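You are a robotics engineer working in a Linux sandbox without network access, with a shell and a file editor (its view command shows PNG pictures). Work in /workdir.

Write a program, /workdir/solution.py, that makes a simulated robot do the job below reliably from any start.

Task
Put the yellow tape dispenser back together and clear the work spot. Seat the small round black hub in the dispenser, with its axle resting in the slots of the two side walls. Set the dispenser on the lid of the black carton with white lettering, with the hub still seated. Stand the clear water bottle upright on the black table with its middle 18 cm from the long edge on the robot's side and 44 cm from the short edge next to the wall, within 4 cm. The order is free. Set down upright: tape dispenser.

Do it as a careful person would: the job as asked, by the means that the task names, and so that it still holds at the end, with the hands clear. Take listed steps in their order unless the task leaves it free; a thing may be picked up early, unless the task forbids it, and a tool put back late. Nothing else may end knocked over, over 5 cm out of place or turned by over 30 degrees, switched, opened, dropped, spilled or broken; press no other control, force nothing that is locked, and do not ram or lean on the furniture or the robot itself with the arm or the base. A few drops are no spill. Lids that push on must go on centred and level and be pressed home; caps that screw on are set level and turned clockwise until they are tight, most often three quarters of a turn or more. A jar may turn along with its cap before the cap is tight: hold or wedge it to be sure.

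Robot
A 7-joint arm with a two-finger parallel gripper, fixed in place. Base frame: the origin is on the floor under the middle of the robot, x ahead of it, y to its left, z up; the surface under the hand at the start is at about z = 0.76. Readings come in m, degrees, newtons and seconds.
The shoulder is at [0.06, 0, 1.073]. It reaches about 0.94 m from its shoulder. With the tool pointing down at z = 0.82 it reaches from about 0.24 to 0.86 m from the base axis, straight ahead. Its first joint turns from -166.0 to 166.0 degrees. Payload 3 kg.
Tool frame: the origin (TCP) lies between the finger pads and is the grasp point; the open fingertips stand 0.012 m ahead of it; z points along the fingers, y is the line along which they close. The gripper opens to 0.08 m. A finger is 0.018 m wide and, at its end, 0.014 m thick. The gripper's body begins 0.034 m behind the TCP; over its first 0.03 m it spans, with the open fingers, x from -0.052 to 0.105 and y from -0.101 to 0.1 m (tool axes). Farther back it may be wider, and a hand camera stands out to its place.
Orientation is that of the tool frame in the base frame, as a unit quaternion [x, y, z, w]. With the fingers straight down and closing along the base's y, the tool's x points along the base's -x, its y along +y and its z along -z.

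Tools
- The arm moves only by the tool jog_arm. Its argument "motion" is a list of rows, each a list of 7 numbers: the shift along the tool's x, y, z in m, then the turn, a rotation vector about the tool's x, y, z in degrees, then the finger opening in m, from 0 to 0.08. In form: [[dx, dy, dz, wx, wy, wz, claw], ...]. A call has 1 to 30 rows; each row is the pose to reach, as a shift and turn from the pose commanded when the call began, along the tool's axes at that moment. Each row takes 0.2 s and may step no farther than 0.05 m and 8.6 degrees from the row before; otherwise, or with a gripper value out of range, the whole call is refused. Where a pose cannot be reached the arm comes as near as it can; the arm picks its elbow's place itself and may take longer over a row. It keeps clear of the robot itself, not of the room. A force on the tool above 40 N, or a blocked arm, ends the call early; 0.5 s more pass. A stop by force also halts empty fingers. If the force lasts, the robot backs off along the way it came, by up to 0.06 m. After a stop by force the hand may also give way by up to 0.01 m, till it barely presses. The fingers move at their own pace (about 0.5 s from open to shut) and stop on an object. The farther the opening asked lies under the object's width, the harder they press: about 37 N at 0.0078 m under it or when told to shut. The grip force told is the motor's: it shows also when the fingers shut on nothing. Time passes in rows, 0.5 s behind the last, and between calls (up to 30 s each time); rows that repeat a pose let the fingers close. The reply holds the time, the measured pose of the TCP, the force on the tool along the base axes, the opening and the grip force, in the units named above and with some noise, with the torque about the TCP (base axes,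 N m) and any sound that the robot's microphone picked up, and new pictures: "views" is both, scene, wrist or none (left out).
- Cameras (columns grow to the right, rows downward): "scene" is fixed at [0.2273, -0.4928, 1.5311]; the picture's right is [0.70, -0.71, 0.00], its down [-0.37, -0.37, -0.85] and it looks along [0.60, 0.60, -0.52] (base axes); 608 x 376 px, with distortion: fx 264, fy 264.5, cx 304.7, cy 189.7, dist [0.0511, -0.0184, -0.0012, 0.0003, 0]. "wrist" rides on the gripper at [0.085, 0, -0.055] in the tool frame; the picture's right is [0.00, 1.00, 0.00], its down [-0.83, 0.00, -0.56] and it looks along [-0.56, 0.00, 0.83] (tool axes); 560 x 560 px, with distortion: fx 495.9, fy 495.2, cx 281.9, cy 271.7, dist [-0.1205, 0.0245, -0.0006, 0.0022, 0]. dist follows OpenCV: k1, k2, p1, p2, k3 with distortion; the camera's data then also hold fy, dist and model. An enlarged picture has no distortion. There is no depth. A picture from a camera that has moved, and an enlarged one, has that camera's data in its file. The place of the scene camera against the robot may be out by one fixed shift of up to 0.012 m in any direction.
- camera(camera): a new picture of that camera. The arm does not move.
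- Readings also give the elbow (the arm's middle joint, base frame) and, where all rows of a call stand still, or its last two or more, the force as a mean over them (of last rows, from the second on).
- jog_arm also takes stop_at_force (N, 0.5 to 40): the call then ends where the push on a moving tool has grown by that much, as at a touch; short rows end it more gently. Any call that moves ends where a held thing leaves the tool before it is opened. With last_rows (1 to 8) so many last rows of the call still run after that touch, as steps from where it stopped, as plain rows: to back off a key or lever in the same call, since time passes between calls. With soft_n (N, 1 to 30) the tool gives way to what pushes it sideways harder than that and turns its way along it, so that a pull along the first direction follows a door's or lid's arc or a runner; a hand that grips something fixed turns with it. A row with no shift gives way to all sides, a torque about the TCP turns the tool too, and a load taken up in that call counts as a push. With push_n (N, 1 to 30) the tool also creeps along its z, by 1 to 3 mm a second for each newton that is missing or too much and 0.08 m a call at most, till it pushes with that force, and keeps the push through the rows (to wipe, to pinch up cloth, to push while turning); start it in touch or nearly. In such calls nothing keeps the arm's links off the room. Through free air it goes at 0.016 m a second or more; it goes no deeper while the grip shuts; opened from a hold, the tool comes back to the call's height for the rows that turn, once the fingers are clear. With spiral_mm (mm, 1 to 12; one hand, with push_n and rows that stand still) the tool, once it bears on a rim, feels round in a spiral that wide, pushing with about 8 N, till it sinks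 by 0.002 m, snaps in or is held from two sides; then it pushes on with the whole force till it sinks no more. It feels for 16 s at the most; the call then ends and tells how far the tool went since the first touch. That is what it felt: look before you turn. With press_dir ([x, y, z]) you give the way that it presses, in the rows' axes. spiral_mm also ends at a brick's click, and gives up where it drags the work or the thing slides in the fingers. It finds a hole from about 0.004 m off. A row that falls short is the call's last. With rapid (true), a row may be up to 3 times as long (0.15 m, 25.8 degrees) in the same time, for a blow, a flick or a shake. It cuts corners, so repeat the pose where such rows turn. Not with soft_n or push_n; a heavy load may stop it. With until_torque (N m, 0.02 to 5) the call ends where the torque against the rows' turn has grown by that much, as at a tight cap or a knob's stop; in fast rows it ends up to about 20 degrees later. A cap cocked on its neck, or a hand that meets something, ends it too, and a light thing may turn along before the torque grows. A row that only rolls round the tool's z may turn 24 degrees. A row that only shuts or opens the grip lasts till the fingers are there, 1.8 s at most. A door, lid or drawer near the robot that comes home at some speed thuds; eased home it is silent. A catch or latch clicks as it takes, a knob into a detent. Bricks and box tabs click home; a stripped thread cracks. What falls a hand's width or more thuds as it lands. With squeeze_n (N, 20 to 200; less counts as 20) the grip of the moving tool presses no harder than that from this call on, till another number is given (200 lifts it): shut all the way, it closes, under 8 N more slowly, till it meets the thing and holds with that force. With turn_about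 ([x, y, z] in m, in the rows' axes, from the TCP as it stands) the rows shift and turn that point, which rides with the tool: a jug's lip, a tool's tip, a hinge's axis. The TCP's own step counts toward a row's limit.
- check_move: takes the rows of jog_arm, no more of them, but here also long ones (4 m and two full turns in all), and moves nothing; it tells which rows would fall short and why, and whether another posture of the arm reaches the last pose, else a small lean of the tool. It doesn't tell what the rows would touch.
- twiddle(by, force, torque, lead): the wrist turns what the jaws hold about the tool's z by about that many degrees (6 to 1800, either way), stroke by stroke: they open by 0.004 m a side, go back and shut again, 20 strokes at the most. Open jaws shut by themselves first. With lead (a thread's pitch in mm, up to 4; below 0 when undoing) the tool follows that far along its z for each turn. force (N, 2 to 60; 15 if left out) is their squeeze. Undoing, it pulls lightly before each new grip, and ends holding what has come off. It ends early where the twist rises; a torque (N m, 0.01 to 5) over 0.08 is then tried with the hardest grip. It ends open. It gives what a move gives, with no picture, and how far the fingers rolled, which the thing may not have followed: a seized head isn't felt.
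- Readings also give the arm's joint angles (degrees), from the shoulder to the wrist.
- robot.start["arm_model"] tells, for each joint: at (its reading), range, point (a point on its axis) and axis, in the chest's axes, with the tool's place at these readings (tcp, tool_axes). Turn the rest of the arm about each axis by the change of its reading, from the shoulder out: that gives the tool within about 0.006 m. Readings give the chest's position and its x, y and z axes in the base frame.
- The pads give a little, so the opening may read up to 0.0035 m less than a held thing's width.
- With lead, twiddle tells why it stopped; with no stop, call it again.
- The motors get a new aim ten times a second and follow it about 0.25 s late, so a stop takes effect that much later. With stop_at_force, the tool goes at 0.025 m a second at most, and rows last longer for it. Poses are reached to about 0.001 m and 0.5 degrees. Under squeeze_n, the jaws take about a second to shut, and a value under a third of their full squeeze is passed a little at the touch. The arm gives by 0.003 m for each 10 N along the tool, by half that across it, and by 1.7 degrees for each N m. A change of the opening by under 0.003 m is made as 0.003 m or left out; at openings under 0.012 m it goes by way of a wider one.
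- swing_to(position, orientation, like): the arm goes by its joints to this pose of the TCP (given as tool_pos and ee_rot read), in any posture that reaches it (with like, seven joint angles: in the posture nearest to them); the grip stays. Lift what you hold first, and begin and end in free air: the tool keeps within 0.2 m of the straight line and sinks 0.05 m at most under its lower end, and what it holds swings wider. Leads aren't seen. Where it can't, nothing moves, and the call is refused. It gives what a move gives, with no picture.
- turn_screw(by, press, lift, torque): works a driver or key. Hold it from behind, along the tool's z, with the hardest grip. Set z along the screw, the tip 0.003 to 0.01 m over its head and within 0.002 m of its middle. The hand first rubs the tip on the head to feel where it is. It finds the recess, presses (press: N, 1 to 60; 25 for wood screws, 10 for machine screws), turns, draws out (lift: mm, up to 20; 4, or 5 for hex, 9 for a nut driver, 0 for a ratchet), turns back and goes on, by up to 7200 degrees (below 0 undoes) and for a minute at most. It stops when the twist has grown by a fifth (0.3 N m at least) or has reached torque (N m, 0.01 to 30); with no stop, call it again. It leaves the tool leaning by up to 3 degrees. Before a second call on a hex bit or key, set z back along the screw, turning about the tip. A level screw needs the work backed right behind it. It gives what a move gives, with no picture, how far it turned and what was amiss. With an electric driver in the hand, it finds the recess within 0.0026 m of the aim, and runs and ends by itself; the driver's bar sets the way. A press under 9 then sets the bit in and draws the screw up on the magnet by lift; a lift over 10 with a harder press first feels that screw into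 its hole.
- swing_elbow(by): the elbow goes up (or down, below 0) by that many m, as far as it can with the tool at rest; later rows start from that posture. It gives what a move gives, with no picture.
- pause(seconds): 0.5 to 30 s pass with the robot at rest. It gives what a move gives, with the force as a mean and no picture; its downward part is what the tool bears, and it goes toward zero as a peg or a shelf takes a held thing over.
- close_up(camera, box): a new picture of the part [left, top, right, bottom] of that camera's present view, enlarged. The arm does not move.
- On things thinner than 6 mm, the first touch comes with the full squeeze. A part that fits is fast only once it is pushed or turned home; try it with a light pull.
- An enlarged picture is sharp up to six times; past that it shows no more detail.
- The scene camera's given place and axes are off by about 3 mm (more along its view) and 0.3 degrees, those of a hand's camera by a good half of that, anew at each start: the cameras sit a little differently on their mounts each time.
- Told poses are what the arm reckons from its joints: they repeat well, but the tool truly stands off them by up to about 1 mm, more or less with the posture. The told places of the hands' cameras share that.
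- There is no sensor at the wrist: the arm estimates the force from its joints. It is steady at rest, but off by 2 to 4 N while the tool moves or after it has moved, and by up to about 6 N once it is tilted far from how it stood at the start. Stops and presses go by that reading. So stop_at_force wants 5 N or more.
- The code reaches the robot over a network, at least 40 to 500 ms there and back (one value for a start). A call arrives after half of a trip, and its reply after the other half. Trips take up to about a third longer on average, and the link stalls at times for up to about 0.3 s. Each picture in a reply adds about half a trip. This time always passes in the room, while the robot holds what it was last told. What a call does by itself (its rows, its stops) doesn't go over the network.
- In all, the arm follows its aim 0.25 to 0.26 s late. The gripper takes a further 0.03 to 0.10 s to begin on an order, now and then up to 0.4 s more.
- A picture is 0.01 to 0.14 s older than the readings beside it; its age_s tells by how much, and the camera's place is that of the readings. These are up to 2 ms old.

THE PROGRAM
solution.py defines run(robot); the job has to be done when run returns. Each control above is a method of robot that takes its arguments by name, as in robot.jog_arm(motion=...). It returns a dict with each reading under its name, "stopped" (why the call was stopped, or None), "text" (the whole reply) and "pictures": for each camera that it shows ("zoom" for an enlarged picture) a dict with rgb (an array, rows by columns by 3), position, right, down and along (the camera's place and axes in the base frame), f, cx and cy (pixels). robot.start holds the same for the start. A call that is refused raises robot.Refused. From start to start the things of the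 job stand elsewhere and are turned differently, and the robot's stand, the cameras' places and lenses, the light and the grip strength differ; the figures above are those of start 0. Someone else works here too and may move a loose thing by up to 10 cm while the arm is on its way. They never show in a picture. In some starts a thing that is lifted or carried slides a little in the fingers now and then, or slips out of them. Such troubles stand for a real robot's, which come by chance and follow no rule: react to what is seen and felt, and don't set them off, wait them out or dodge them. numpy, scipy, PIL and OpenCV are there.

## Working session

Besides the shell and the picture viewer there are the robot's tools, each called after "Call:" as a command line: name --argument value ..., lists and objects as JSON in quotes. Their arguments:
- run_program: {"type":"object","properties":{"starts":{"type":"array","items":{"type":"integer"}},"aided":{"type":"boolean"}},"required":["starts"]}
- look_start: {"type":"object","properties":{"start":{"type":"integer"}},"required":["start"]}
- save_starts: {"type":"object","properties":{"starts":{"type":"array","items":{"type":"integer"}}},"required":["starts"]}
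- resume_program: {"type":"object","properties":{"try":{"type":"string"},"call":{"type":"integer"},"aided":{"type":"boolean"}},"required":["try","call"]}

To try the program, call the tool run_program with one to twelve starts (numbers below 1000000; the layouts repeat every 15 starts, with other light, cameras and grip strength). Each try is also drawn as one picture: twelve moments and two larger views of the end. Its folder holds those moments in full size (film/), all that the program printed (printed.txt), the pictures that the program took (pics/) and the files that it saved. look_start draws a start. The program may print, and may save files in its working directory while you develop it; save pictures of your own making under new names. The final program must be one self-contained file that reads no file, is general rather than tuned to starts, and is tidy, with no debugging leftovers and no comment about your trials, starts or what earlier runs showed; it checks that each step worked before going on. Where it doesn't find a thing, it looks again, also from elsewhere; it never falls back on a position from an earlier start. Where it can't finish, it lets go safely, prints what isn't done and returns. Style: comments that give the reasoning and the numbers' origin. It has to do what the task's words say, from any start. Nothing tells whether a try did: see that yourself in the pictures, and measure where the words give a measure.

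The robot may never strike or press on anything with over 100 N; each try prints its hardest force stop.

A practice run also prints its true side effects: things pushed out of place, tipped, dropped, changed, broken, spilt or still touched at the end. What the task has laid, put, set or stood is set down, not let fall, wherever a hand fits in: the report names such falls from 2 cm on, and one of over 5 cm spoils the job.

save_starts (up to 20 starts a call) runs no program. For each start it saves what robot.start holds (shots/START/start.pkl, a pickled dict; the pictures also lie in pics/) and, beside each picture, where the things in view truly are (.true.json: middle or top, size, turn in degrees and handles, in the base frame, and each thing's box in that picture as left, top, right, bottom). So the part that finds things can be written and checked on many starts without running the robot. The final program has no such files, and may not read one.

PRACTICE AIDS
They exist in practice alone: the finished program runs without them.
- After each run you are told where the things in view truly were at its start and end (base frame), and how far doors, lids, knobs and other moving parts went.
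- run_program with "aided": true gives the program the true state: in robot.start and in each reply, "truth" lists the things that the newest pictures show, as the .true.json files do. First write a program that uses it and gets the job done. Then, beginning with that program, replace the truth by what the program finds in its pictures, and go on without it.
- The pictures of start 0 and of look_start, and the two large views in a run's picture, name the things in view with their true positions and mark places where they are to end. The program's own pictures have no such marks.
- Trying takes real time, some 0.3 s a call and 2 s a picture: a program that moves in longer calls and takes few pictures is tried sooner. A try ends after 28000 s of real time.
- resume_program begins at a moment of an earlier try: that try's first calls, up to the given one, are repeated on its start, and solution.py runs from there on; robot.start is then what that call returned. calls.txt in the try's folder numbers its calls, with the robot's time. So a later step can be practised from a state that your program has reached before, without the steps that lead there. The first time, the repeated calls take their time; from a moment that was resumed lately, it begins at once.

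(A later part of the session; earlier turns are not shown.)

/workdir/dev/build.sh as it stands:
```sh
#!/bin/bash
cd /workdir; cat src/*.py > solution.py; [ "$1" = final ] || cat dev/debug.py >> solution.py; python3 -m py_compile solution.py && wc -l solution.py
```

Call:
run_program --starts '[132,133,134,135,136,137,138,139,140,141,142,143]'

```text
start 132: the program ran to its end; ended at 354 s after 215 calls; force stops 0; side effects: none; picture: runs/067_start132/film.png
truly, at the start (base frame, m): tape hub middle [0.615, -0.065, 0.781], turned 120.0 degrees; dispenser hub seat top [0.926, -0.078, 0.796], turned -123.0 degrees; tape dispenser middle [0.898, -0.059, 0.811], turned -123.0 degrees; carton top top [0.769, 0.548, 1.034], turned 90.0 degrees; water bottle middle [0.772, 0.361, 0.878], turned 38.0 degrees; black work table top [0.66, -0.187, 0.76], turned 90.0 degrees; bucket lid middle [0.456, 0.453, 1.038], turned 90.0 degrees
truly, at the end (base frame, m): tape hub middle [0.783, 0.491, 1.107], turned 0.0 degrees; dispenser hub seat top [0.783, 0.491, 1.07], turned -90.0 degrees; tape dispenser middle [0.75, 0.491, 1.085], turned -90.0 degrees; water bottle middle [0.451, 0.198, 0.878], turned 53.0 degrees; black work table top [0.66, -0.187, 0.76], turned 90.0 degrees; bottle cap middle [0.451, 0.198, 0.991], turned 53.0 degrees; bucket lid middle [0.456, 0.453, 1.038], turned 90.0 degrees
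truly, parts that move: carton lid turns from 0 (shut) to 115 (open) degrees: -0 at the start, -0 to -0 on the way, -0 at the end
Setback: what was held has slipped out of the fingers

start 133: the program ran to its end; ended at 317 s after 184 calls; force stops 0; side effects: none; picture: runs/067_start133/film.png
truly, at the start (base frame, m): tape hub middle [0.565, -0.015, 0.781], turned 120.0 degrees; dispenser hub seat top [0.847, 0.136, 0.796], turned -172.0 degrees; tape dispenser middle [0.843, 0.169, 0.811], turned -172.0 degrees; carton top top [0.719, 0.598, 1.034], turned 90.0 degrees; water bottle middle [0.722, 0.411, 0.878], turned 38.0 degrees; black work table top [0.61, -0.137, 0.76], turned 90.0 degrees; bucket lid middle [0.406, 0.503, 1.038], turned 90.0 degrees
truly, at the end (base frame, m): tape hub middle [0.743, 0.542, 1.107], turned 0.0 degrees; dispenser hub seat top [0.743, 0.542, 1.07], turned -90.0 degrees; tape dispenser middle [0.71, 0.542, 1.085], turned -90.0 degrees; water bottle middle [0.401, 0.253, 0.878], turned 53.0 degrees; black work table top [0.61, -0.137, 0.76], turned 90.0 degrees; bottle cap middle [0.401, 0.253, 0.991], turned 53.0 degrees; bucket lid middle [0.406, 0.503, 1.038], turned 90.0 degrees
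truly, parts that move: carton lid turns from 0 (shut) to 115 (open) degrees: -0 at the start, -0 to -0 on the way, -0 at the end

start 134: the program ran to its end; ended at 330 s after 221 calls; force stops 0; side effects: none; picture: runs/067_start134/film.png
truly, at the start (base frame, m): tape hub middle [0.565, -0.015, 0.781], turned 120.0 degrees; dispenser hub seat top [0.875, -0.011, 0.796], turned 176.0 degrees; tape dispenser middle [0.877, 0.023, 0.811], turned 176.0 degrees; carton top top [0.719, 0.598, 1.034], turned 90.0 degrees; water bottle middle [0.722, 0.411, 0.878], turned 38.0 degrees; black work table top [0.61, -0.137, 0.76], turned 90.0 degrees
truly, at the end (base frame, m): tape hub middle [0.742, 0.541, 1.107], turned 0.0 degrees; dispenser hub seat top [0.743, 0.542, 1.07], turned -90.0 degrees; tape dispenser middle [0.71, 0.542, 1.085], turned -90.0 degrees; water bottle middle [0.401, 0.249, 0.878], turned 38.0 degrees; black work table top [0.61, -0.137, 0.76], turned 90.0 degrees; bottle cap middle [0.401, 0.249, 0.991], turned 38.0 degrees; bucket lid middle [0.406, 0.503, 1.038], turned 90.0 degrees
truly, parts that move: carton lid turns from 0 (shut) to 115 (open) degrees: -0 at the start, -0 to -0 on the way, -0 at the end
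Setback: what was held has slipped out of the fingers

start 135: the program ran to its end; ended at 322 s after 211 calls; force stops 0; side effects: none; picture: runs/067_start135/film.png
truly, at the start (base frame, m): tape hub middle [0.565, -0.065, 0.781], turned 120.0 degrees; dispenser hub seat top [0.79, -0.128, 0.796], turned 171.0 degrees; tape dispenser middle [0.795, -0.095, 0.811], turned 171.0 degrees; carton top top [0.719, 0.548, 1.034], turned 90.0 degrees; water bottle middle [0.722, 0.361, 0.878], turned 38.0 degrees; black work table top [0.61, -0.187, 0.76], turned 90.0 degrees; bucket lid middle [0.406, 0.453, 1.038], turned 90.0 degrees
truly, at the end (base frame, m): tape hub middle [0.742, 0.493, 1.107], turned 0.0 degrees; dispenser hub seat top [0.742, 0.492, 1.07], turned -90.0 degrees; tape dispenser middle [0.708, 0.492, 1.085], turned -90.0 degrees; water bottle middle [0.402, 0.205, 0.878], turned 53.0 degrees; black work table top [0.61, -0.187, 0.76], turned 90.0 degrees; bottle cap middle [0.402, 0.205, 0.991], turned 53.0 degrees; bucket lid middle [0.406, 0.453, 1.038], turned 90.0 degrees; red bucket middle [0.406, 0.453, 0.888], turned 90.0 degrees
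truly, parts that move: carton lid turns from 0 (shut) to 115 (open) degrees: -0 at the start, -0 to -0 on the way, -0 at the end
Setback: what was held has slipped out of the fingers
Setback: the dispenser slides in the fingers

start 136: the program ran to its end; ended at 313 s after 189 calls; force stops 0; side effects: none; picture: runs/067_start136/film.png
truly, at the start (base frame, m): tape hub middle [0.565, -0.115, 0.781], turned 120.0 degrees; tape dispenser middle [0.843, 0.099, 0.811], turned -83.0 degrees; carton top top [0.719, 0.498, 1.034], turned 90.0 degrees; water bottle middle [0.722, 0.311, 0.878], turned 38.0 degrees; black work table top [0.61, -0.237, 0.76], turned 90.0 degrees; bucket lid middle [0.406, 0.403, 1.038], turned 90.0 degrees
truly, at the end (base frame, m): tape hub middle [0.733, 0.521, 1.107], turned 46.0 degrees; tape dispenser middle [0.71, 0.497, 1.085], turned -45.0 degrees; water bottle middle [0.403, 0.155, 0.878], turned 53.0 degrees; black work table top [0.61, -0.237, 0.76], turned 90.0 degrees; bottle cap middle [0.403, 0.155, 0.991], turned 53.0 degrees; bucket lid middle [0.406, 0.403, 1.038], turned 90.0 degrees
truly, parts that move: carton lid turns from 0 (shut) to 115 (open) degrees: -0 at the start, -0 to -0 on the way, -0 at the end

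start 137: the program ran to its end; ended at 336 s after 222 calls; force stops 0; side effects: none; picture: runs/067_start137/film.png
truly, at the start (base frame, m): tape hub middle [0.565, -0.165, 0.781], turned 120.0 degrees; dispenser hub seat top [0.952, -0.016, 0.796], turned -7.0 degrees; tape dispenser middle [0.948, -0.049, 0.811], turned -7.0 degrees; carton top top [0.719, 0.448, 1.034], turned 90.0 degrees; water bottle middle [0.722, 0.261, 0.878], turned 38.0 degrees; black work table top [0.61, -0.287, 0.76], turned 90.0 degrees; bucket lid middle [0.406, 0.353, 1.038], turned 90.0 degrees; bottle cap middle [0.722, 0.261, 0.991], turned 38.0 degrees
truly, at the end (base frame, m): tape hub middle [0.752, 0.447, 1.107], turned 0.0 degrees; dispenser hub seat top [0.752, 0.446, 1.07], turned -90.0 degrees; tape dispenser middle [0.719, 0.446, 1.085], turned -90.0 degrees; carton top top [0.719, 0.448, 1.034], turned 90.0 degrees; water bottle middle [0.402, 0.098, 0.878], turned 38.0 degrees; black work table top [0.61, -0.287, 0.76], turned 90.0 degrees; bottle cap middle [0.402, 0.098, 0.991], turned 38.0 degrees; bucket lid middle [0.406, 0.353, 1.038], turned 90.0 degrees
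truly, parts that move: carton lid turns from 0 (shut) to 115 (open) degrees: -0 at the start, -0 to -0 on the way, -0 at the end
Setback: what was held has slipped out of the fingers

start 138: the program ran to its end; ended at 314 s after 202 calls; force stops 0; side effects: none; picture: runs/067_start138/film.png
truly, at the start (base frame, m): tape hub middle [0.354, -0.446, 0.781], turned 75.0 degrees; dispenser hub seat top [0.676, -0.62, 0.796], turned -58.0 degrees; tape dispenser middle [0.648, -0.637, 0.811], turned -58.0 degrees; carton top top [0.896, -0.121, 1.034], turned 45.0 degrees; water bottle middle [0.765, -0.256, 0.878], turned -7.0 degrees; black work table top [0.299, -0.564, 0.76], turned 45.0 degrees
truly, at the end (base frame, m): tape hub middle [0.922, -0.11, 1.107], turned 2.0 degrees; tape dispenser middle [0.889, -0.111, 1.085], turned -90.0 degrees; water bottle middle [0.425, -0.141, 0.878], turned -7.0 degrees; black work table top [0.299, -0.564, 0.76], turned 45.0 degrees; bottle cap middle [0.425, -0.141, 0.991], turned -7.0 degrees; bucket lid middle [0.607, 0.033, 1.038], turned 45.0 degrees
truly, parts that move: carton lid turns from 0 (shut) to 115 (open) degrees: -0 at the start, -0 to -0 on the way, -0 at the end

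start 139: the program ran to its end; ended at 350 s after 208 calls; force stops 0; side effects: none; picture: runs/067_start139/film.png
truly, at the start (base frame, m): tape hub middle [0.615, -0.065, 0.781], turned 120.0 degrees; dispenser hub seat top [0.921, -0.083, 0.796], turned -114.0 degrees; tape dispenser middle [0.891, -0.069, 0.811], turned -114.0 degrees; carton top top [0.769, 0.548, 1.034], turned 90.0 degrees; water bottle middle [0.772, 0.361, 0.878], turned 38.0 degrees; black work table top [0.66, -0.187, 0.76], turned 90.0 degrees
truly, at the end (base frame, m): tape hub middle [0.783, 0.492, 1.107], turned 0.0 degrees; dispenser hub seat top [0.784, 0.491, 1.07], turned -90.0 degrees; tape dispenser middle [0.75, 0.491, 1.085], turned -90.0 degrees; water bottle middle [0.455, 0.2, 0.878], turned 38.0 degrees; black work table top [0.66, -0.187, 0.76], turned 90.0 degrees; bottle cap middle [0.455, 0.2, 0.991], turned 38.0 degrees; bucket lid middle [0.456, 0.453, 1.038], turned 90.0 degrees
truly, parts that move: carton lid turns from 0 (shut) to 115 (open) degrees: -0 at the start, -0 to -0 on the way, -0 at the end
Setback: what was held has slipped out of the fingers

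start 140: the program ran to its end; ended at 245 s after 153 calls; force stops 0; side effects: none; picture: runs/067_start140/film.png
truly, at the start (base frame, m): tape hub middle [0.565, -0.015, 0.781], turned 120.0 degrees; dispenser hub seat top [0.885, 0.056, 0.796], turned -16.0 degrees; tape dispenser middle [0.876, 0.024, 0.811], turned -16.0 degrees; carton top top [0.719, 0.598, 1.034], turned 90.0 degrees; water bottle middle [0.722, 0.411, 0.878], turned 38.0 degrees; black work table top [0.61, -0.137, 0.76], turned 90.0 degrees
truly, at the end (base frame, m): tape hub middle [0.742, 0.541, 1.107], turned 180.0 degrees; dispenser hub seat top [0.743, 0.541, 1.07], turned -90.0 degrees; tape dispenser middle [0.709, 0.541, 1.085], turned -90.0 degrees; water bottle middle [0.402, 0.254, 0.878], turned 53.0 degrees; black work table top [0.61, -0.137, 0.76], turned 90.0 degrees; bottle cap middle [0.402, 0.254, 0.991], turned 53.0 degrees; bucket lid middle [0.406, 0.503, 1.038], turned 90.0 degrees
truly, parts that move: carton lid turns from 0 (shut) to 115 (open) degrees: -0 at the start, -0 to -0 on the way, -0 at the end

start 141: the program ran to its end; ended at 297 s after 187 calls; force stops 0; side effects: none; picture: runs/067_start141/film.png
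truly, at the start (base frame, m): tape hub middle [0.565, -0.165, 0.781], turned 120.0 degrees; dispenser hub seat top [0.873, 0.102, 0.796], turned -180.0 degrees; tape dispenser middle [0.873, 0.135, 0.811], turned -180.0 degrees; carton top top [0.719, 0.448, 1.034], turned 90.0 degrees; water bottle middle [0.722, 0.261, 0.878], turned 38.0 degrees; black work table top [0.61, -0.287, 0.76], turned 90.0 degrees
truly, at the end (base frame, m): tape hub middle [0.752, 0.448, 1.107], turned 0.0 degrees; dispenser hub seat top [0.751, 0.447, 1.07], turned -90.0 degrees; tape dispenser middle [0.718, 0.447, 1.085], turned -90.0 degrees; carton top top [0.719, 0.448, 1.034], turned 90.0 degrees; water bottle middle [0.4, 0.102, 0.878], turned 38.0 degrees; black work table top [0.61, -0.287, 0.76], turned 90.0 degrees; bottle cap middle [0.4, 0.102, 0.991], turned 38.0 degrees; bucket lid middle [0.406, 0.353, 1.038], turned 90.0 degrees
truly, parts that move: carton lid turns from 0 (shut) to 115 (open) degrees: -0 at the start, -0 to -0 on the way, -0 at the end

start 142: the program ran to its end; ended at 489 s after 320 calls; force stops 0; side effects: none; picture: runs/067_start142/film.png
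truly, at the start (base frame, m): tape hub middle [0.615, -0.015, 0.781], turned 120.0 degrees; dispenser hub seat top [0.897, 0.226, 0.796], turned -5.0 degrees; tape dispenser middle [0.894, 0.193, 0.811], turned -5.0 degrees; carton top top [0.769, 0.598, 1.034], turned 90.0 degrees; water bottle middle [0.772, 0.411, 0.878], turned 38.0 degrees; black work table top [0.66, -0.137, 0.76], turned 90.0 degrees; bucket lid middle [0.456, 0.503, 1.038], turned 90.0 degrees; red bucket middle [0.456, 0.503, 0.888], turned 90.0 degrees
truly, at the end (base frame, m): tape hub middle [0.772, 0.542, 1.107], turned -176.0 degrees; dispenser hub seat top [0.772, 0.541, 1.07], turned -90.0 degrees; tape dispenser middle [0.739, 0.541, 1.085], turned -90.0 degrees; water bottle middle [0.451, 0.254, 0.878], turned 39.0 degrees; black work table top [0.66, -0.137, 0.76], turned 90.0 degrees; bottle cap middle [0.451, 0.254, 0.991], turned 39.0 degrees; bucket lid middle [0.456, 0.503, 1.038], turned 90.0 degrees
truly, parts that move: carton lid turns from 0 (shut) to 115 (open) degrees: -0 at the start, -0 to -0 on the way, -0 at the end
Setback: what was held has slipped out of the fingers
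Setback: what was held has slipped out of the fingers
Setback: the dispenser slides in the fingers
Setback: what was held has slipped out of the fingers

start 143: the program ran to its end; ended at 327 s after 195 calls; force stops 0; side effects: none; picture: runs/067_start143/film.png
truly, at the start (base frame, m): tape hub middle [0.565, -0.115, 0.781], turned 120.0 degrees; dispenser hub seat top [0.857, 0.183, 0.796], turned -13.0 degrees; tape dispenser middle [0.85, 0.151, 0.811], turned -13.0 degrees; carton top top [0.719, 0.498, 1.034], turned 90.0 degrees; water bottle middle [0.722, 0.311, 0.878], turned 38.0 degrees; black work table top [0.61, -0.237, 0.76], turned 90.0 degrees
truly, at the end (base frame, m): tape hub middle [0.733, 0.521, 1.107], turned 45.0 degrees; tape dispenser middle [0.71, 0.496, 1.085], turned -45.0 degrees; water bottle middle [0.4, 0.155, 0.878], turned 68.0 degrees; black work table top [0.61, -0.237, 0.76], turned 90.0 degrees; bottle cap middle [0.4, 0.155, 0.991], turned 68.0 degrees; bucket lid middle [0.406, 0.403, 1.038], turned 90.0 degrees
truly, parts that move: carton lid turns from 0 (shut) to 115 (open) degrees: -0 at the start, -0 to -0 on the way, -0 at the end
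```

```bash
cd /workdir; ls runs/067_start132; head -5 runs/067_start132/calls.txt | cut -c1-300; for s in 132 134 135 137 139 142; do echo == $s; grep -n -i "left the tool\|stopped\|slip" runs/067_start$s/calls.txt | cut -c1-260 | head -20; done
```

```text
calls.txt
film
film.png
pics
printed.txt
solution.py
1 1.9 s swing_to
2 2.8 s jog_arm
3 4.8 s swing_to
4 5.7 s jog_arm
5 7.7 s swing_to
== 132
== 134
== 135
== 137
== 139
== 142
```

View /workdir/runs/067_start142/film.png

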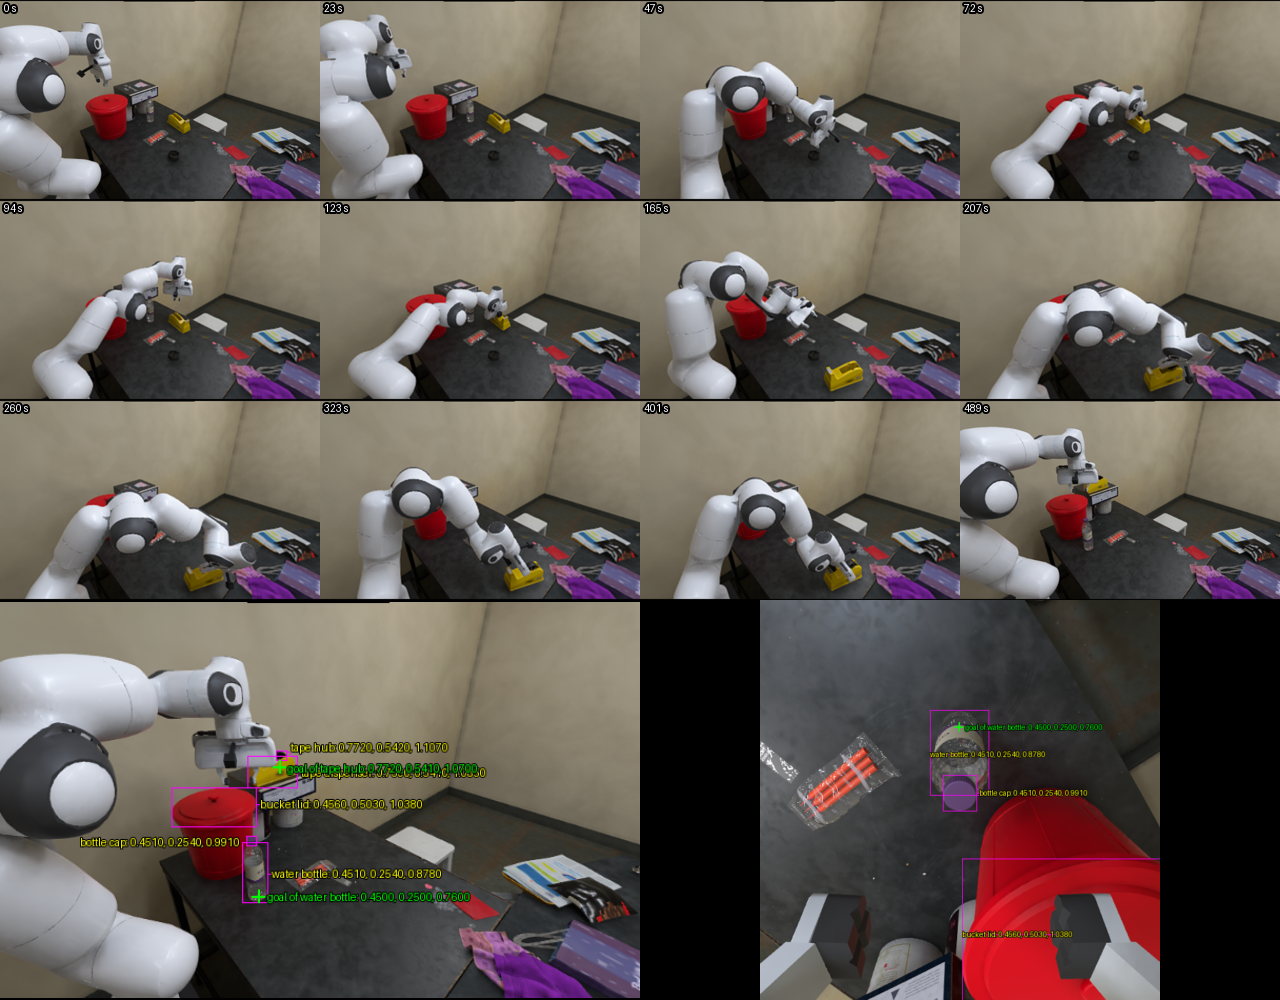

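```bash
cd /workdir; cat dev/debug.py | head -120; ls runs/067_start132/pics | head -8; cat runs/067_start132/pics/002_wrist.json | head -c 900
```

```text
# ======== dev only ========
import time as _t, traceback as _tb
np.set_printoptions(suppress=True,linewidth=200)
_CAP=650; _TRUTH={}; _CLK=[0]; _N=[0]
def _s(x):
    if isinstance(x,Pose): return f'{(x.at*1000).round(1)} az{bearing(x.x):.1f} zt{angle(x.z,Z):.1f}@{bearing(x.z):.0f}'
    if isinstance(x,np.ndarray): return str((x*1000).round(1))
    if isinstance(x,float): return f'{x:.3f}'
    if isinstance(x,tuple): return '('+', '.join(_s(y) for y in x)+')'
    return str(x)[:40]
_LOG=open('log.txt','w'); _TR=open('trace.txt','w')
def _p(*a): print(f'[{_CLK[0]:6.1f} #{_N[0]}]',*a,file=_LOG,flush=True)
_note=Arm.note
def note(self,reply):
    _CLK[0]=reply.get('clock',0); _N[0]+=reply is not self.robot.start
    for t in reply.get('truth') or []:
        o=_TRUTH.get(t['name']); _TRUTH[t['name']]=t
        c=lambda t: np.array(t.get('centre',t.get('top',[0,0,0])))
        if o and np.linalg.norm(c(o)-c(t))>0.012 and not any(w in t['name'] for w in ('crumb','scrap','seat','cap','fondant','petal')) and not (self.load_width and t['name'] in ('tape hub','tape dispenser','water bottle')): _p('   (moved',t['name'],c(o),'->',c(t),t.get('yaw'),t.get('tilt'),')')
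    print(f"{_N[0]} {_CLK[0]:.1f} p{reply['tool_pos']} r{reply['ee_rot']} q{np.round(reply['joint angles']).astype(int).tolist()} gap {reply['finger_gap']} {reply['grasp_force']} F{reply['ft_force']} T{reply['ft_torque']}",file=_TR,flush=True)
    if reply.get('stopped'): _p('   stopped:',reply['stopped'][:110],reply['ft_force'],reply['finger_gap'])
    if reply.get('sound'): _p('   sound:',reply['sound'])
    if _N[0]>_CAP: raise SystemExit('call cap')
    return _note(self,reply)
Arm.note=note
def _wrap(cls,name,truth=None,enter=False):
    f=getattr(cls,name)
    def g(self,*a,**k):
        if enter: _p('>',name)
        r=f(self,*a,**k); t=_TRUTH.get(truth); arm=self if cls is Arm else self.arm
        _p(' ',name,_s(r),(f"| true {t.get('centre',t.get('top'))} {t.get('yaw')} {t.get('tilt')}" if t else ''),(f'| q{arm.joints.round().astype(int)} gap {arm.gap} F{arm.force} z {arm.tool.at[2]:.4f}' if cls is Arm else ''))
        return r
    setattr(cls,name,g)
for n,t in dict(find_lid='carton top',find_dispenser='tape dispenser',find_hub='tape hub',find_bottle='water bottle',find_hub_in_dispenser='tape hub',hub_in_hand=None,aim_at_slots='tape dispenser',approach=None).items(): _wrap(Job,n,t)
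for n in ('survey','calibrate','bring_to_work_spot','bring_to_lid','right_dispenser','take_hub','seat_hub','move_bottle','recover'): _wrap(Job,n,None,True)
for n in ('feel','clasp'): _wrap(Arm,n)
_sunk=Job.sunk
def sunk(self,last=[0]):
    r=_sunk(self)
    if abs(r-last[0])>0.0015 and r>0.001: _p('   sunk',round(r*1e3,1),'z',self.arm.tool.at.round(3))
    last[0]=r; return r
Job.sunk=sunk
_refit=refit
def refit(model,picture,pose):
    r=_refit(model,picture,pose); _p('  refit',model.__name__,_s(r)); return r
_fit=fit
def fit(model,guess,pictures,loose,reaches,*a):
    r=_fit(model,guess,pictures,loose,reaches,*a); _SH.append(round(float(r[1]),2)); return r
_SH=[]
_p0=_p
def _p(*a):
    if _SH: a=a+(f'shares{_SH[-6:]}',); _SH.clear()
    _p0(*a)
_si=Setback.__init__
def _init(self,*a): _p('!! SETBACK',*a); _si(self,*a)
Setback.__init__=_init
_run=Job.run
def _jobrun(self):
    try: _run(self)
    except BaseException: _p(_tb.format_exc()); raise
    finally: _p('end mount',(self.arm.mount_error[:3]*1e3).round(2),np.degrees(self.arm.mount_error[3:]).round(2),'goal',self.bottle_goal)
Job.run=_jobrun
_rh=refit_hub
def refit_hub(picture,pose):
    r=_rh(picture,pose); t=_TRUTH.get('tape hub'); _p('  refit_hub',_s(r),t and (t['centre'],t['tilt'])); return r
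000_scene.json
000_scene.png
000_wrist.json
000_wrist.png
002_wrist.json
002_wrist.png
004_wrist.json
004_wrist.png
{"position": [0.1588, 0.2727, 1.4308], "right": [-0.9398, 0.3418, 0.0032], "down": [0.3184, 0.8717, 0.3727], "along": [0.1246, 0.3513, -0.9279], "f": 495.9, "cx": 281.9, "cy": 271.7, "fy": 495.2, "dist": [-0.1205, 0.0245, -0.0006, 0.0022, 0], "model": "radial", "age_s": 0.032}
```

```bash
cd /workdir; for r in runs/04[237]_start*; do n=$(grep -c -i "slipped" $r/printed.txt); m=$(grep -c "slides" $r/printed.txt); [ $((n+m)) -gt 0 ] && echo $r $n $m; done
```

```text
runs/042_start90 1 0
runs/042_start92 0 1
runs/043_start115 1 0
runs/047_start121 1 0
runs/047_start122 1 0
runs/047_start123 1 0
runs/047_start124 1 0
runs/047_start128 0 1
```

```bash
cd /workdir; dev/build.sh; diff src_bak_043pre/40_job.py src_bak_047/40_job.py | head -200
```

```text
1742 solution.py
39c39
< def cap_grip(lean, camera=1):
---
> def cap_grip(lean):
41c41
<     return Pose(-2 * MM * Z, turn(Y, lean) @ axes_from(-Z, camera * X))
---
>     return Pose(-2 * MM * Z, turn(Y, lean) @ axes_from(-Z, X))
265a266,280
>     def views_over_walls(self):
>         """Up to four tool poses, well apart, that show a seated hub's face over a wall; the squarest and
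>         roomiest first. From more than 50 degrees aside, the hub's height could not be told."""
>         rated, views = [], []
>         for side, aside, tilt, distance in product((0, 180), range(-50, 51, 10), (50, 62, 72), (0.3, 0.24)):
>             tool = view_of(self.dispenser(Dispenser.SEAT), bearing(self.dispenser.y) + side + aside, tilt, distance)
>             joints, cost = self.room.reach(tool)
>             gap = 0 if joints is None else self.room.clearance(joints)[0]
>             if gap > 0.02 and tool.at[2] > TABLE_Z + 0.2:
>                 rated.append((cost + (aside / 40) ** 2 + tilt / 12 - 15 * distance - 10 * min(gap, 0.1), tool))
>         for _, tool in sorted(rated, key=lambda pair: pair[0]):
>             if not any(tool.near(view, 0.07, 180) for view in views):
>                 views.append(tool)
>         return views[:4]
> 
267,272c282,285
<         """Looks for the hub's face over one wall, then over the other. Gives its pose in the
<         dispenser's frame, or None."""
<         outward = heading(bearing(self.dispenser.at - SHOULDER))
<         sides = sorted((self.dispenser.y, -self.dispenser.y), key=lambda side: -side @ outward)
<         for slant, side in product((0.5, 0), sides):
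<             picture = self.arm.view(self.dispenser(Dispenser.SEAT), 0.3, bearing(side + slant * outward), 50)
---
>         """The hub's pose in the dispenser's frame, or None."""
>         for tool in self.views_over_walls():
>             self.arm.travel(tool)
>             picture = self.arm.look()
311,312c324,325
<         the thing clear of the room; None if there is none. To keep the way short, a climb is spread, if
<         it can be, over the stretch that stays 10 cm off everything: so far a loose thing may have been moved."""
---
>         the thing clear of the room; None if there is none. To keep the way short, the dispenser's climb is spread,
>         if it can be, over the stretch that stays 10 cm off everything: so far a loose thing may have been moved."""
323c336
<             for stretch in sorted({np.argmin(low > 0.1), 0}, reverse=True):
---
>             for stretch in sorted({np.argmin(low > 0.1) if name == "dispenser" else 0, 0}, reverse=True):
347,348c360,361
<     def carry(self, name, grip, path, goal, lift=0.03):
<         self.lift(name, self.arm.tool @ grip.inverse(), lift)
---
>     def carry(self, name, grip, path, goal):
>         self.lift(name, self.arm.tool @ grip.inverse(), 0.03)
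552,557d564
<     def move_bottle(self, start, grip, path, goal, lift):
<         """Carries it by the cap, which is stiff, and from which it hangs upright by itself."""
<         self.approach("bottle", lambda pose: Pose(pose.at, start.axes) @ grip, partial(refit, Bottle))
<         self.arm.clasp(20, 0.026, 0.035)
<         self.carry("bottle", grip, path, goal, lift)
< 
559,561c566,570
<         """Start, grip, path and goal for the upright bottle, which may be taken and left at any turn."""
<         def ranked(at, grip):
<             poses = [Pose(at, turn(Z, yaw)) for yaw in range(0, 360, 15)]
---
>         """Start, grip, path and goal for the bottle, which may be left at any turn. A lying one is taken
>         from above too. As its cap rises, it swings down between the pads until their friction holds it, about
>         24 degrees short of upright, so it is planned as hanging like that from the start."""
>         def ranked(at, turns, grip):
>             poses = [Pose(at, axes) for axes in turns]
565a575,576
>         upright = [turn(Z, yaw) for yaw in range(0, 360, 15)]
>         hanging = [turn(Z, bearing(self.bottle.z)) @ turn(Y, 24) @ turn(Z, yaw) for yaw in (0, 180)]
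569c580,581
<             pairs = product(ranked(self.bottle.at, grip), ranked(self.bottle_goal + Bottle.TO_FOOT * Z, grip))
---
>             pairs = product(ranked(self.bottle.at, upright if self.bottle.z[2] > 0.5 else hanging, grip),
>                             ranked(self.bottle_goal + Bottle.TO_FOOT * Z, upright, grip))
578,592c590,595
<     def plan_to_raise(self):
<         """The same for a lying bottle: it is swung up about the edge of its foot, just off the table."""
<         start = Pose(self.bottle.at, axes_from(self.bottle.z * [1, 1, 0], Z))
<         edge = start @ Pose([-Bottle.RADIUS, 0, -Bottle.TO_FOOT])
<         arc = [edge @ Pose(np.zeros(3), turn(Y, a)) @ edge.inverse() @ start for a in range(0, 91, 6)]
<         plans = []
<         for grip in (cap_grip(lean, camera) for lean, camera in product((45, 60, 75), (1, -1))):
<             joints, cost = self.room.reach(backed(start @ grip, 0.09), ["bottle"])
<             path = [pose.shifted(4 * MM * Z) @ grip for pose in arc]
<             if joints is not None:
<                 plans.append((cost + self.room.follow([*path, backed(path[-1], 0.08)], ["bottle"], joints), grip, path))
<         cost, grip, path = min(plans, key=lambda plan: plan[0], default=(np.inf, None, None))
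<         if not np.isfinite(cost):
<             raise Setback("no way is found to raise the bottle")
<         return start, grip, path, arc[-1]
---
>     def move_bottle(self):
>         """Carries it by the cap, which is stiff, and from which it hangs upright by itself."""
>         start, grip, path, goal = self.plan_to_stand()
>         self.approach("bottle", lambda pose: Pose(pose.at, start.axes) @ grip, partial(refit, Bottle))
>         self.arm.clasp(20, 0.026, 0.035)
>         self.carry("bottle", grip, path, goal)
636a640
>         """The same for the bottle; half of the 4 cm allowed is left for the error of the table's edges."""
638,642c642,643
<         if bottle.z[2] < 0.5:
<             self.move_bottle(*self.plan_to_raise(), lift=4 * MM)
<         elif np.linalg.norm((bottle.at - self.bottle_goal)[:2]) > 0.02 or "bottle" in self.fallen:
<             self.move_bottle(*self.plan_to_stand(), lift=0.03)
<         else:
---
>         off = np.linalg.norm((bottle.at - self.bottle_goal)[:2])
>         if bottle.z[2] > 0.5 and off < 0.02 and "bottle" not in self.fallen:
643a645
>         self.move_bottle()
```

Call:
run_program --starts '[132,134,135,137,139,142]' --aided true

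```text
start 132: the program ran to its end; ended at 314 s after 188 calls; force stops 0; side effects: none; picture: runs/068_start132/film.png
truly, at the start (base frame, m): tape hub middle [0.615, -0.065, 0.781], turned 120.0 degrees; dispenser hub seat top [0.926, -0.078, 0.796], turned -123.0 degrees; tape dispenser middle [0.898, -0.059, 0.811], turned -123.0 degrees; carton top top [0.769, 0.548, 1.034], turned 90.0 degrees; water bottle middle [0.772, 0.361, 0.878], turned 38.0 degrees; black work table top [0.66, -0.187, 0.76], turned 90.0 degrees; bucket lid middle [0.456, 0.453, 1.038], turned 90.0 degrees
truly, at the end (base frame, m): tape hub middle [0.782, 0.49, 1.107], turned 0.0 degrees; dispenser hub seat top [0.783, 0.49, 1.07], turned -90.0 degrees; tape dispenser middle [0.75, 0.49, 1.085], turned -90.0 degrees; water bottle middle [0.451, 0.204, 0.878], turned 53.0 degrees; black work table top [0.66, -0.187, 0.76], turned 90.0 degrees; bottle cap middle [0.451, 0.204, 0.991], turned 53.0 degrees; bucket lid middle [0.456, 0.453, 1.038], turned 90.0 degrees
truly, parts that move: carton lid turns from 0 (shut) to 115 (open) degrees: -0 at the start, -0 to -0 on the way, -0 at the end

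start 134: the program ran to its end; ended at 304 s after 203 calls; force stops 0; side effects: none; picture: runs/068_start134/film.png
truly, at the start (base frame, m): tape hub middle [0.565, -0.015, 0.781], turned 120.0 degrees; dispenser hub seat top [0.875, -0.011, 0.796], turned 176.0 degrees; tape dispenser middle [0.877, 0.023, 0.811], turned 176.0 degrees; carton top top [0.719, 0.598, 1.034], turned 90.0 degrees; water bottle middle [0.722, 0.411, 0.878], turned 38.0 degrees; black work table top [0.61, -0.137, 0.76], turned 90.0 degrees
truly, at the end (base frame, m): tape hub middle [0.742, 0.542, 1.107], turned 1.0 degrees; dispenser hub seat top [0.742, 0.542, 1.07], turned -90.0 degrees; tape dispenser middle [0.708, 0.542, 1.085], turned -90.0 degrees; water bottle middle [0.404, 0.253, 0.878], turned 53.0 degrees; black work table top [0.61, -0.137, 0.76], turned 90.0 degrees; bottle cap middle [0.404, 0.253, 0.991], turned 53.0 degrees; bucket lid middle [0.406, 0.503, 1.038], turned 90.0 degrees
truly, parts that move: carton lid turns from 0 (shut) to 115 (open) degrees: -0 at the start, -0 to -0 on the way, -0 at the end
Setback: what was held has slipped out of the fingers
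Setback: what was held has slipped out of the fingers

start 135: the program ran to its end; ended at 231 s after 153 calls; force stops 0; side effects: none; picture: runs/068_start135/film.png
truly, at the start (base frame, m): tape hub middle [0.565, -0.065, 0.781], turned 120.0 degrees; dispenser hub seat top [0.79, -0.128, 0.796], turned 171.0 degrees; tape dispenser middle [0.795, -0.095, 0.811], turned 171.0 degrees; carton top top [0.719, 0.548, 1.034], turned 90.0 degrees; water bottle middle [0.722, 0.361, 0.878], turned 38.0 degrees; black work table top [0.61, -0.187, 0.76], turned 90.0 degrees; bucket lid middle [0.406, 0.453, 1.038], turned 90.0 degrees
truly, at the end (base frame, m): tape hub middle [0.744, 0.493, 1.107], turned 0.0 degrees; dispenser hub seat top [0.744, 0.491, 1.07], turned -90.0 degrees; tape dispenser middle [0.711, 0.491, 1.085], turned -90.0 degrees; water bottle middle [0.401, 0.202, 0.878], turned 54.0 degrees; black work table top [0.61, -0.187, 0.76], turned 90.0 degrees; bottle cap middle [0.401, 0.202, 0.991], turned 54.0 degrees; bucket lid middle [0.406, 0.453, 1.038], turned 90.0 degrees
truly, parts that move: carton lid turns from 0 (shut) to 115 (open) degrees: -0 at the start, -0 to -0 on the way, -0 at the end

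start 137: the program ran to its end; ended at 292 s after 188 calls; force stops 0; side effects: none; picture: runs/068_start137/film.png
truly, at the start (base frame, m): tape hub middle [0.565, -0.165, 0.781], turned 120.0 degrees; dispenser hub seat top [0.952, -0.016, 0.796], turned -7.0 degrees; tape dispenser middle [0.948, -0.049, 0.811], turned -7.0 degrees; carton top top [0.719, 0.448, 1.034], turned 90.0 degrees; water bottle middle [0.722, 0.261, 0.878], turned 38.0 degrees; black work table top [0.61, -0.287, 0.76], turned 90.0 degrees; bucket lid middle [0.406, 0.353, 1.038], turned 90.0 degrees; bottle cap middle [0.722, 0.261, 0.991], turned 38.0 degrees
truly, at the end (base frame, m): tape hub middle [0.755, 0.446, 1.107], turned 0.0 degrees; dispenser hub seat top [0.754, 0.445, 1.07], turned -90.0 degrees; tape dispenser middle [0.721, 0.445, 1.085], turned -90.0 degrees; carton top top [0.719, 0.448, 1.034], turned 90.0 degrees; water bottle middle [0.404, 0.096, 0.878], turned 38.0 degrees; black work table top [0.61, -0.287, 0.76], turned 90.0 degrees; bottle cap middle [0.404, 0.096, 0.991], turned 38.0 degrees; bucket lid middle [0.406, 0.353, 1.038], turned 90.0 degrees
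truly, parts that move: carton lid turns from 0 (shut) to 115 (open) degrees: -0 at the start, -0 to -0 on the way, -0 at the end

start 139: the program ran to its end; ended at 319 s after 191 calls; force stops 0; side effects: none; picture: runs/068_start139/film.png
truly, at the start (base frame, m): tape hub middle [0.615, -0.065, 0.781], turned 120.0 degrees; dispenser hub seat top [0.921, -0.083, 0.796], turned -114.0 degrees; tape dispenser middle [0.891, -0.069, 0.811], turned -114.0 degrees; carton top top [0.769, 0.548, 1.034], turned 90.0 degrees; water bottle middle [0.772, 0.361, 0.878], turned 38.0 degrees; black work table top [0.66, -0.187, 0.76], turned 90.0 degrees
truly, at the end (base frame, m): tape hub middle [0.782, 0.49, 1.107], turned -1.0 degrees; dispenser hub seat top [0.783, 0.49, 1.07], turned -90.0 degrees; tape dispenser middle [0.749, 0.49, 1.085], turned -90.0 degrees; water bottle middle [0.456, 0.201, 0.878], turned 53.0 degrees; black work table top [0.66, -0.187, 0.76], turned 90.0 degrees; bottle cap middle [0.456, 0.201, 0.991], turned 53.0 degrees; bucket lid middle [0.456, 0.453, 1.038], turned 90.0 degrees
truly, parts that move: carton lid turns from 0 (shut) to 115 (open) degrees: -0 at the start, -0 to -0 on the way, -0 at the end

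start 142: the program ran to its end; ended at 418 s after 269 calls; force stops 0; side effects: none; picture: runs/068_start142/film.png
truly, at the start (base frame, m): tape hub middle [0.615, -0.015, 0.781], turned 120.0 degrees; dispenser hub seat top [0.897, 0.226, 0.796], turned -5.0 degrees; tape dispenser middle [0.894, 0.193, 0.811], turned -5.0 degrees; carton top top [0.769, 0.598, 1.034], turned 90.0 degrees; water bottle middle [0.772, 0.411, 0.878], turned 38.0 degrees; black work table top [0.66, -0.137, 0.76], turned 90.0 degrees; bucket lid middle [0.456, 0.503, 1.038], turned 90.0 degrees; red bucket middle [0.456, 0.503, 0.888], turned 90.0 degrees
truly, at the end (base frame, m): tape hub middle [0.771, 0.54, 1.107], turned 0.0 degrees; dispenser hub seat top [0.772, 0.54, 1.07], turned -90.0 degrees; tape dispenser middle [0.738, 0.54, 1.085], turned -90.0 degrees; water bottle middle [0.452, 0.255, 0.878], turned 38.0 degrees; black work table top [0.66, -0.137, 0.76], turned 90.0 degrees; bottle cap middle [0.452, 0.255, 0.991], turned 38.0 degrees; bucket lid middle [0.456, 0.503, 1.038], turned 90.0 degrees; red bucket middle [0.456, 0.503, 0.888], turned 90.0 degrees
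truly, parts that move: carton lid turns from 0 (shut) to 115 (open) degrees: -0 at the start, -0 to -0 on the way, -0 at the end
Setback: the dispenser slides in the fingers
Setback: what was held has slipped out of the fingers
```

```bash
cd /workdir; cp dev/solution_067_final.py solution.py; for s in 134 142; do echo == $s; grep -n -B7 -A6 "SETBACK" runs/068_start$s/log.txt | cut -c1-230; done
```

```text
== 134
9-[  69.7 #42] > bring_to_work_spot
10-[  77.0 #47]   refit Dispenser [876.7  22.8 760.6] az86.5 zt0.0@-20 shares[0.94]
11-[  78.8 #49]   refit Dispenser [876.6  23.1 760.5] az86.4 zt0.0@-84 shares[0.98]
12-[  85.2 #53]   feel False  | q[  1  64   1  53   1  63 -85] gap 0.0449 F[-1.9  0.1  0.9] z 0.8333
13-[  85.2 #53]   approach [876.6  23.8 760.5] az86.4 zt0.0@-84  
14-[  89.7 #56]   clasp None  | q[  1  67   1  48   1  65 -85] gap 0.0145 F[-0.2 -0.6  0.5] z 0.8307
15-[  94.3 #59]    stopped: stopped in row 4: the held thing left the tool; the commanded pose is now the measured one [-1.7, 0.4, -0.5] 0.0
16:[  94.3 #59] !! SETBACK what was held has slipped out of the fingers
17-[  94.3 #59] > recover
18-[  99.6 #62]   recover None  
19-[ 103.3 #64]   find_dispenser [796.8 -47.8 761. ] az99.4 zt0.0@-39 | true [0.799, -0.048, 0.811] -170.0 0  shares[0.96, 0.96, 0.43, 0.18, 0.32]
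20-[ 105.9 #66]   find_hub [564.2 -14.1 781.1] az-0.6 zt13.2@29 | true [0.565, -0.015, 0.781] 120.0 13  shares[0.75, 0.96, 0.96, 0.96]
21-[ 105.9 #66] > take_hub
22-[ 112.6 #71]   refit_hub [564.6 -14.4 781.3] az-30.6 zt12.7@30 ([0.565, -0.015, 0.781], 13) shares[0.97]
--
40-[ 164.3 #106] > bring_to_lid
41-[ 169.6 #110]   refit Dispenser [796.5 -48.1 761.3] az98.5 zt0.0@24 shares[0.99]
42-[ 171.4 #112]   refit Dispenser [797.2 -50.7 761.2] az98.5 zt0.0@75 shares[1.0]
43-[ 182.3 #121]   feel False  | q[  5  52  -6  80 -21  48 -83] gap 0.0783 F[-1.1 -0.2  1. ] z 0.8146
44-[ 182.3 #121]   approach [796.7 -47.8 761.2] az98.5 zt0.0@75  
45-[ 185.4 #123]   clasp None  | q[  5  52  -6  80 -21  48 -83] gap 0.0667 F[-3.5 -1.3  1.3] z 0.8146
46-[ 187.8 #125]    stopped: stopped in row 3: the held thing left the tool; the commanded pose is now the measured one [-0.9, -1.1, 0.2] 0.0
47:[ 187.8 #125] !! SETBACK what was held has slipped out of the fingers
48-[ 187.8 #125] > recover
49-[ 192.3 #128]   recover None  
50-[ 196.4 #130]   find_dispenser [795.7 -47.2 760.1] az98.5 zt0.0@-33 | true [0.797, -0.049, 0.811] -171.0 0  shares[0.16, 0.9, 0.9, 0.18, 0.27]
51-[ 199.5 #132]   find_hub_in_dispenser [-33.6   0.2  74.9] az90.2 zt90.3@91 | true [0.803, -0.081, 0.833] -80.0 90  shares[0.22, 1.0, 0.27, 0.41, 0.41, 0.22]
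52-[ 204.2 #135]   find_lid [ 716.8  597.1 1033.8] az0.0 zt0.0@149 | true [0.719, 0.598, 1.034] 90.0 None  shares[0.93, 0.19, 0.49, 0.93, 0.93, 0.93]
53-[ 204.2 #135] > bring_to_lid
== 142
58-[ 253.8 #167] > bring_to_lid
59-[ 263.4 #172]   refit Dispenser [ 615.4 -225.7  760.7] az157.9 zt0.0@-137 shares[0.98]
60-[ 265.3 #174]   refit Dispenser [ 620.5 -228.1  760.6] az158.0 zt0.0@-169 shares[1.0]
61-[ 271.9 #178]   feel False  | q[ -22   30   -1  133   -5  -10 -176] gap 0.0778 F[ 1.6 -2.4 -0.4] z 0.8245
62-[ 271.9 #178]   approach [ 615.8 -226.2  760.6] az158.0 zt0.0@-169  
63-[ 275.0 #180]   clasp None  | q[ -21   30   -2  133   -4  -10 -176] gap 0.064 F[ 0.4 -2.6 -0.6] z 0.8239
64-[ 276.4 #181]    sunk 28.1 z [ 0.613 -0.225  0.854]
65:[ 276.4 #181] !! SETBACK the dispenser slides in the fingers
66-[ 276.4 #181] > recover
67-[ 276.8 #182]    stopped: stopped in row 1: the held thing left the tool; the commanded pose is now the measured one [2.4, 0.1, -0.2] 0.0256
68:[ 276.8 #182] !! SETBACK what was held has slipped out of the fingers
69-[ 276.8 #182] > recover
70-[ 281.7 #185]   recover None  
71-[ 289.0 #188]   find_dispenser [ 617.6 -226.   759.7] az158.1 zt0.0@39 | true [0.618, -0.226, 0.811] -112.0 0  shares[1.0, 0.45, 1.0, 0.36, 0.1]
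72-[ 295.2 #191]   find_hub_in_dispenser [-34.6  -0.1  73.9] az89.9 zt90.1@90 | true [0.65, -0.239, 0.833] -21.0 90  shares[0.32, 1.0, 0.27, 0.47, 0.44, 0.28]
73-[ 301.3 #194]   find_lid [ 767.5  596.7 1034.5] az-0.0 zt0.0@161 | true [0.769, 0.598, 1.034] 90.0 None  shares[0.12, 0.91, 0.91, 0.91, 0.91, 0.91]
74-[ 301.3 #194] > bring_to_lid
```

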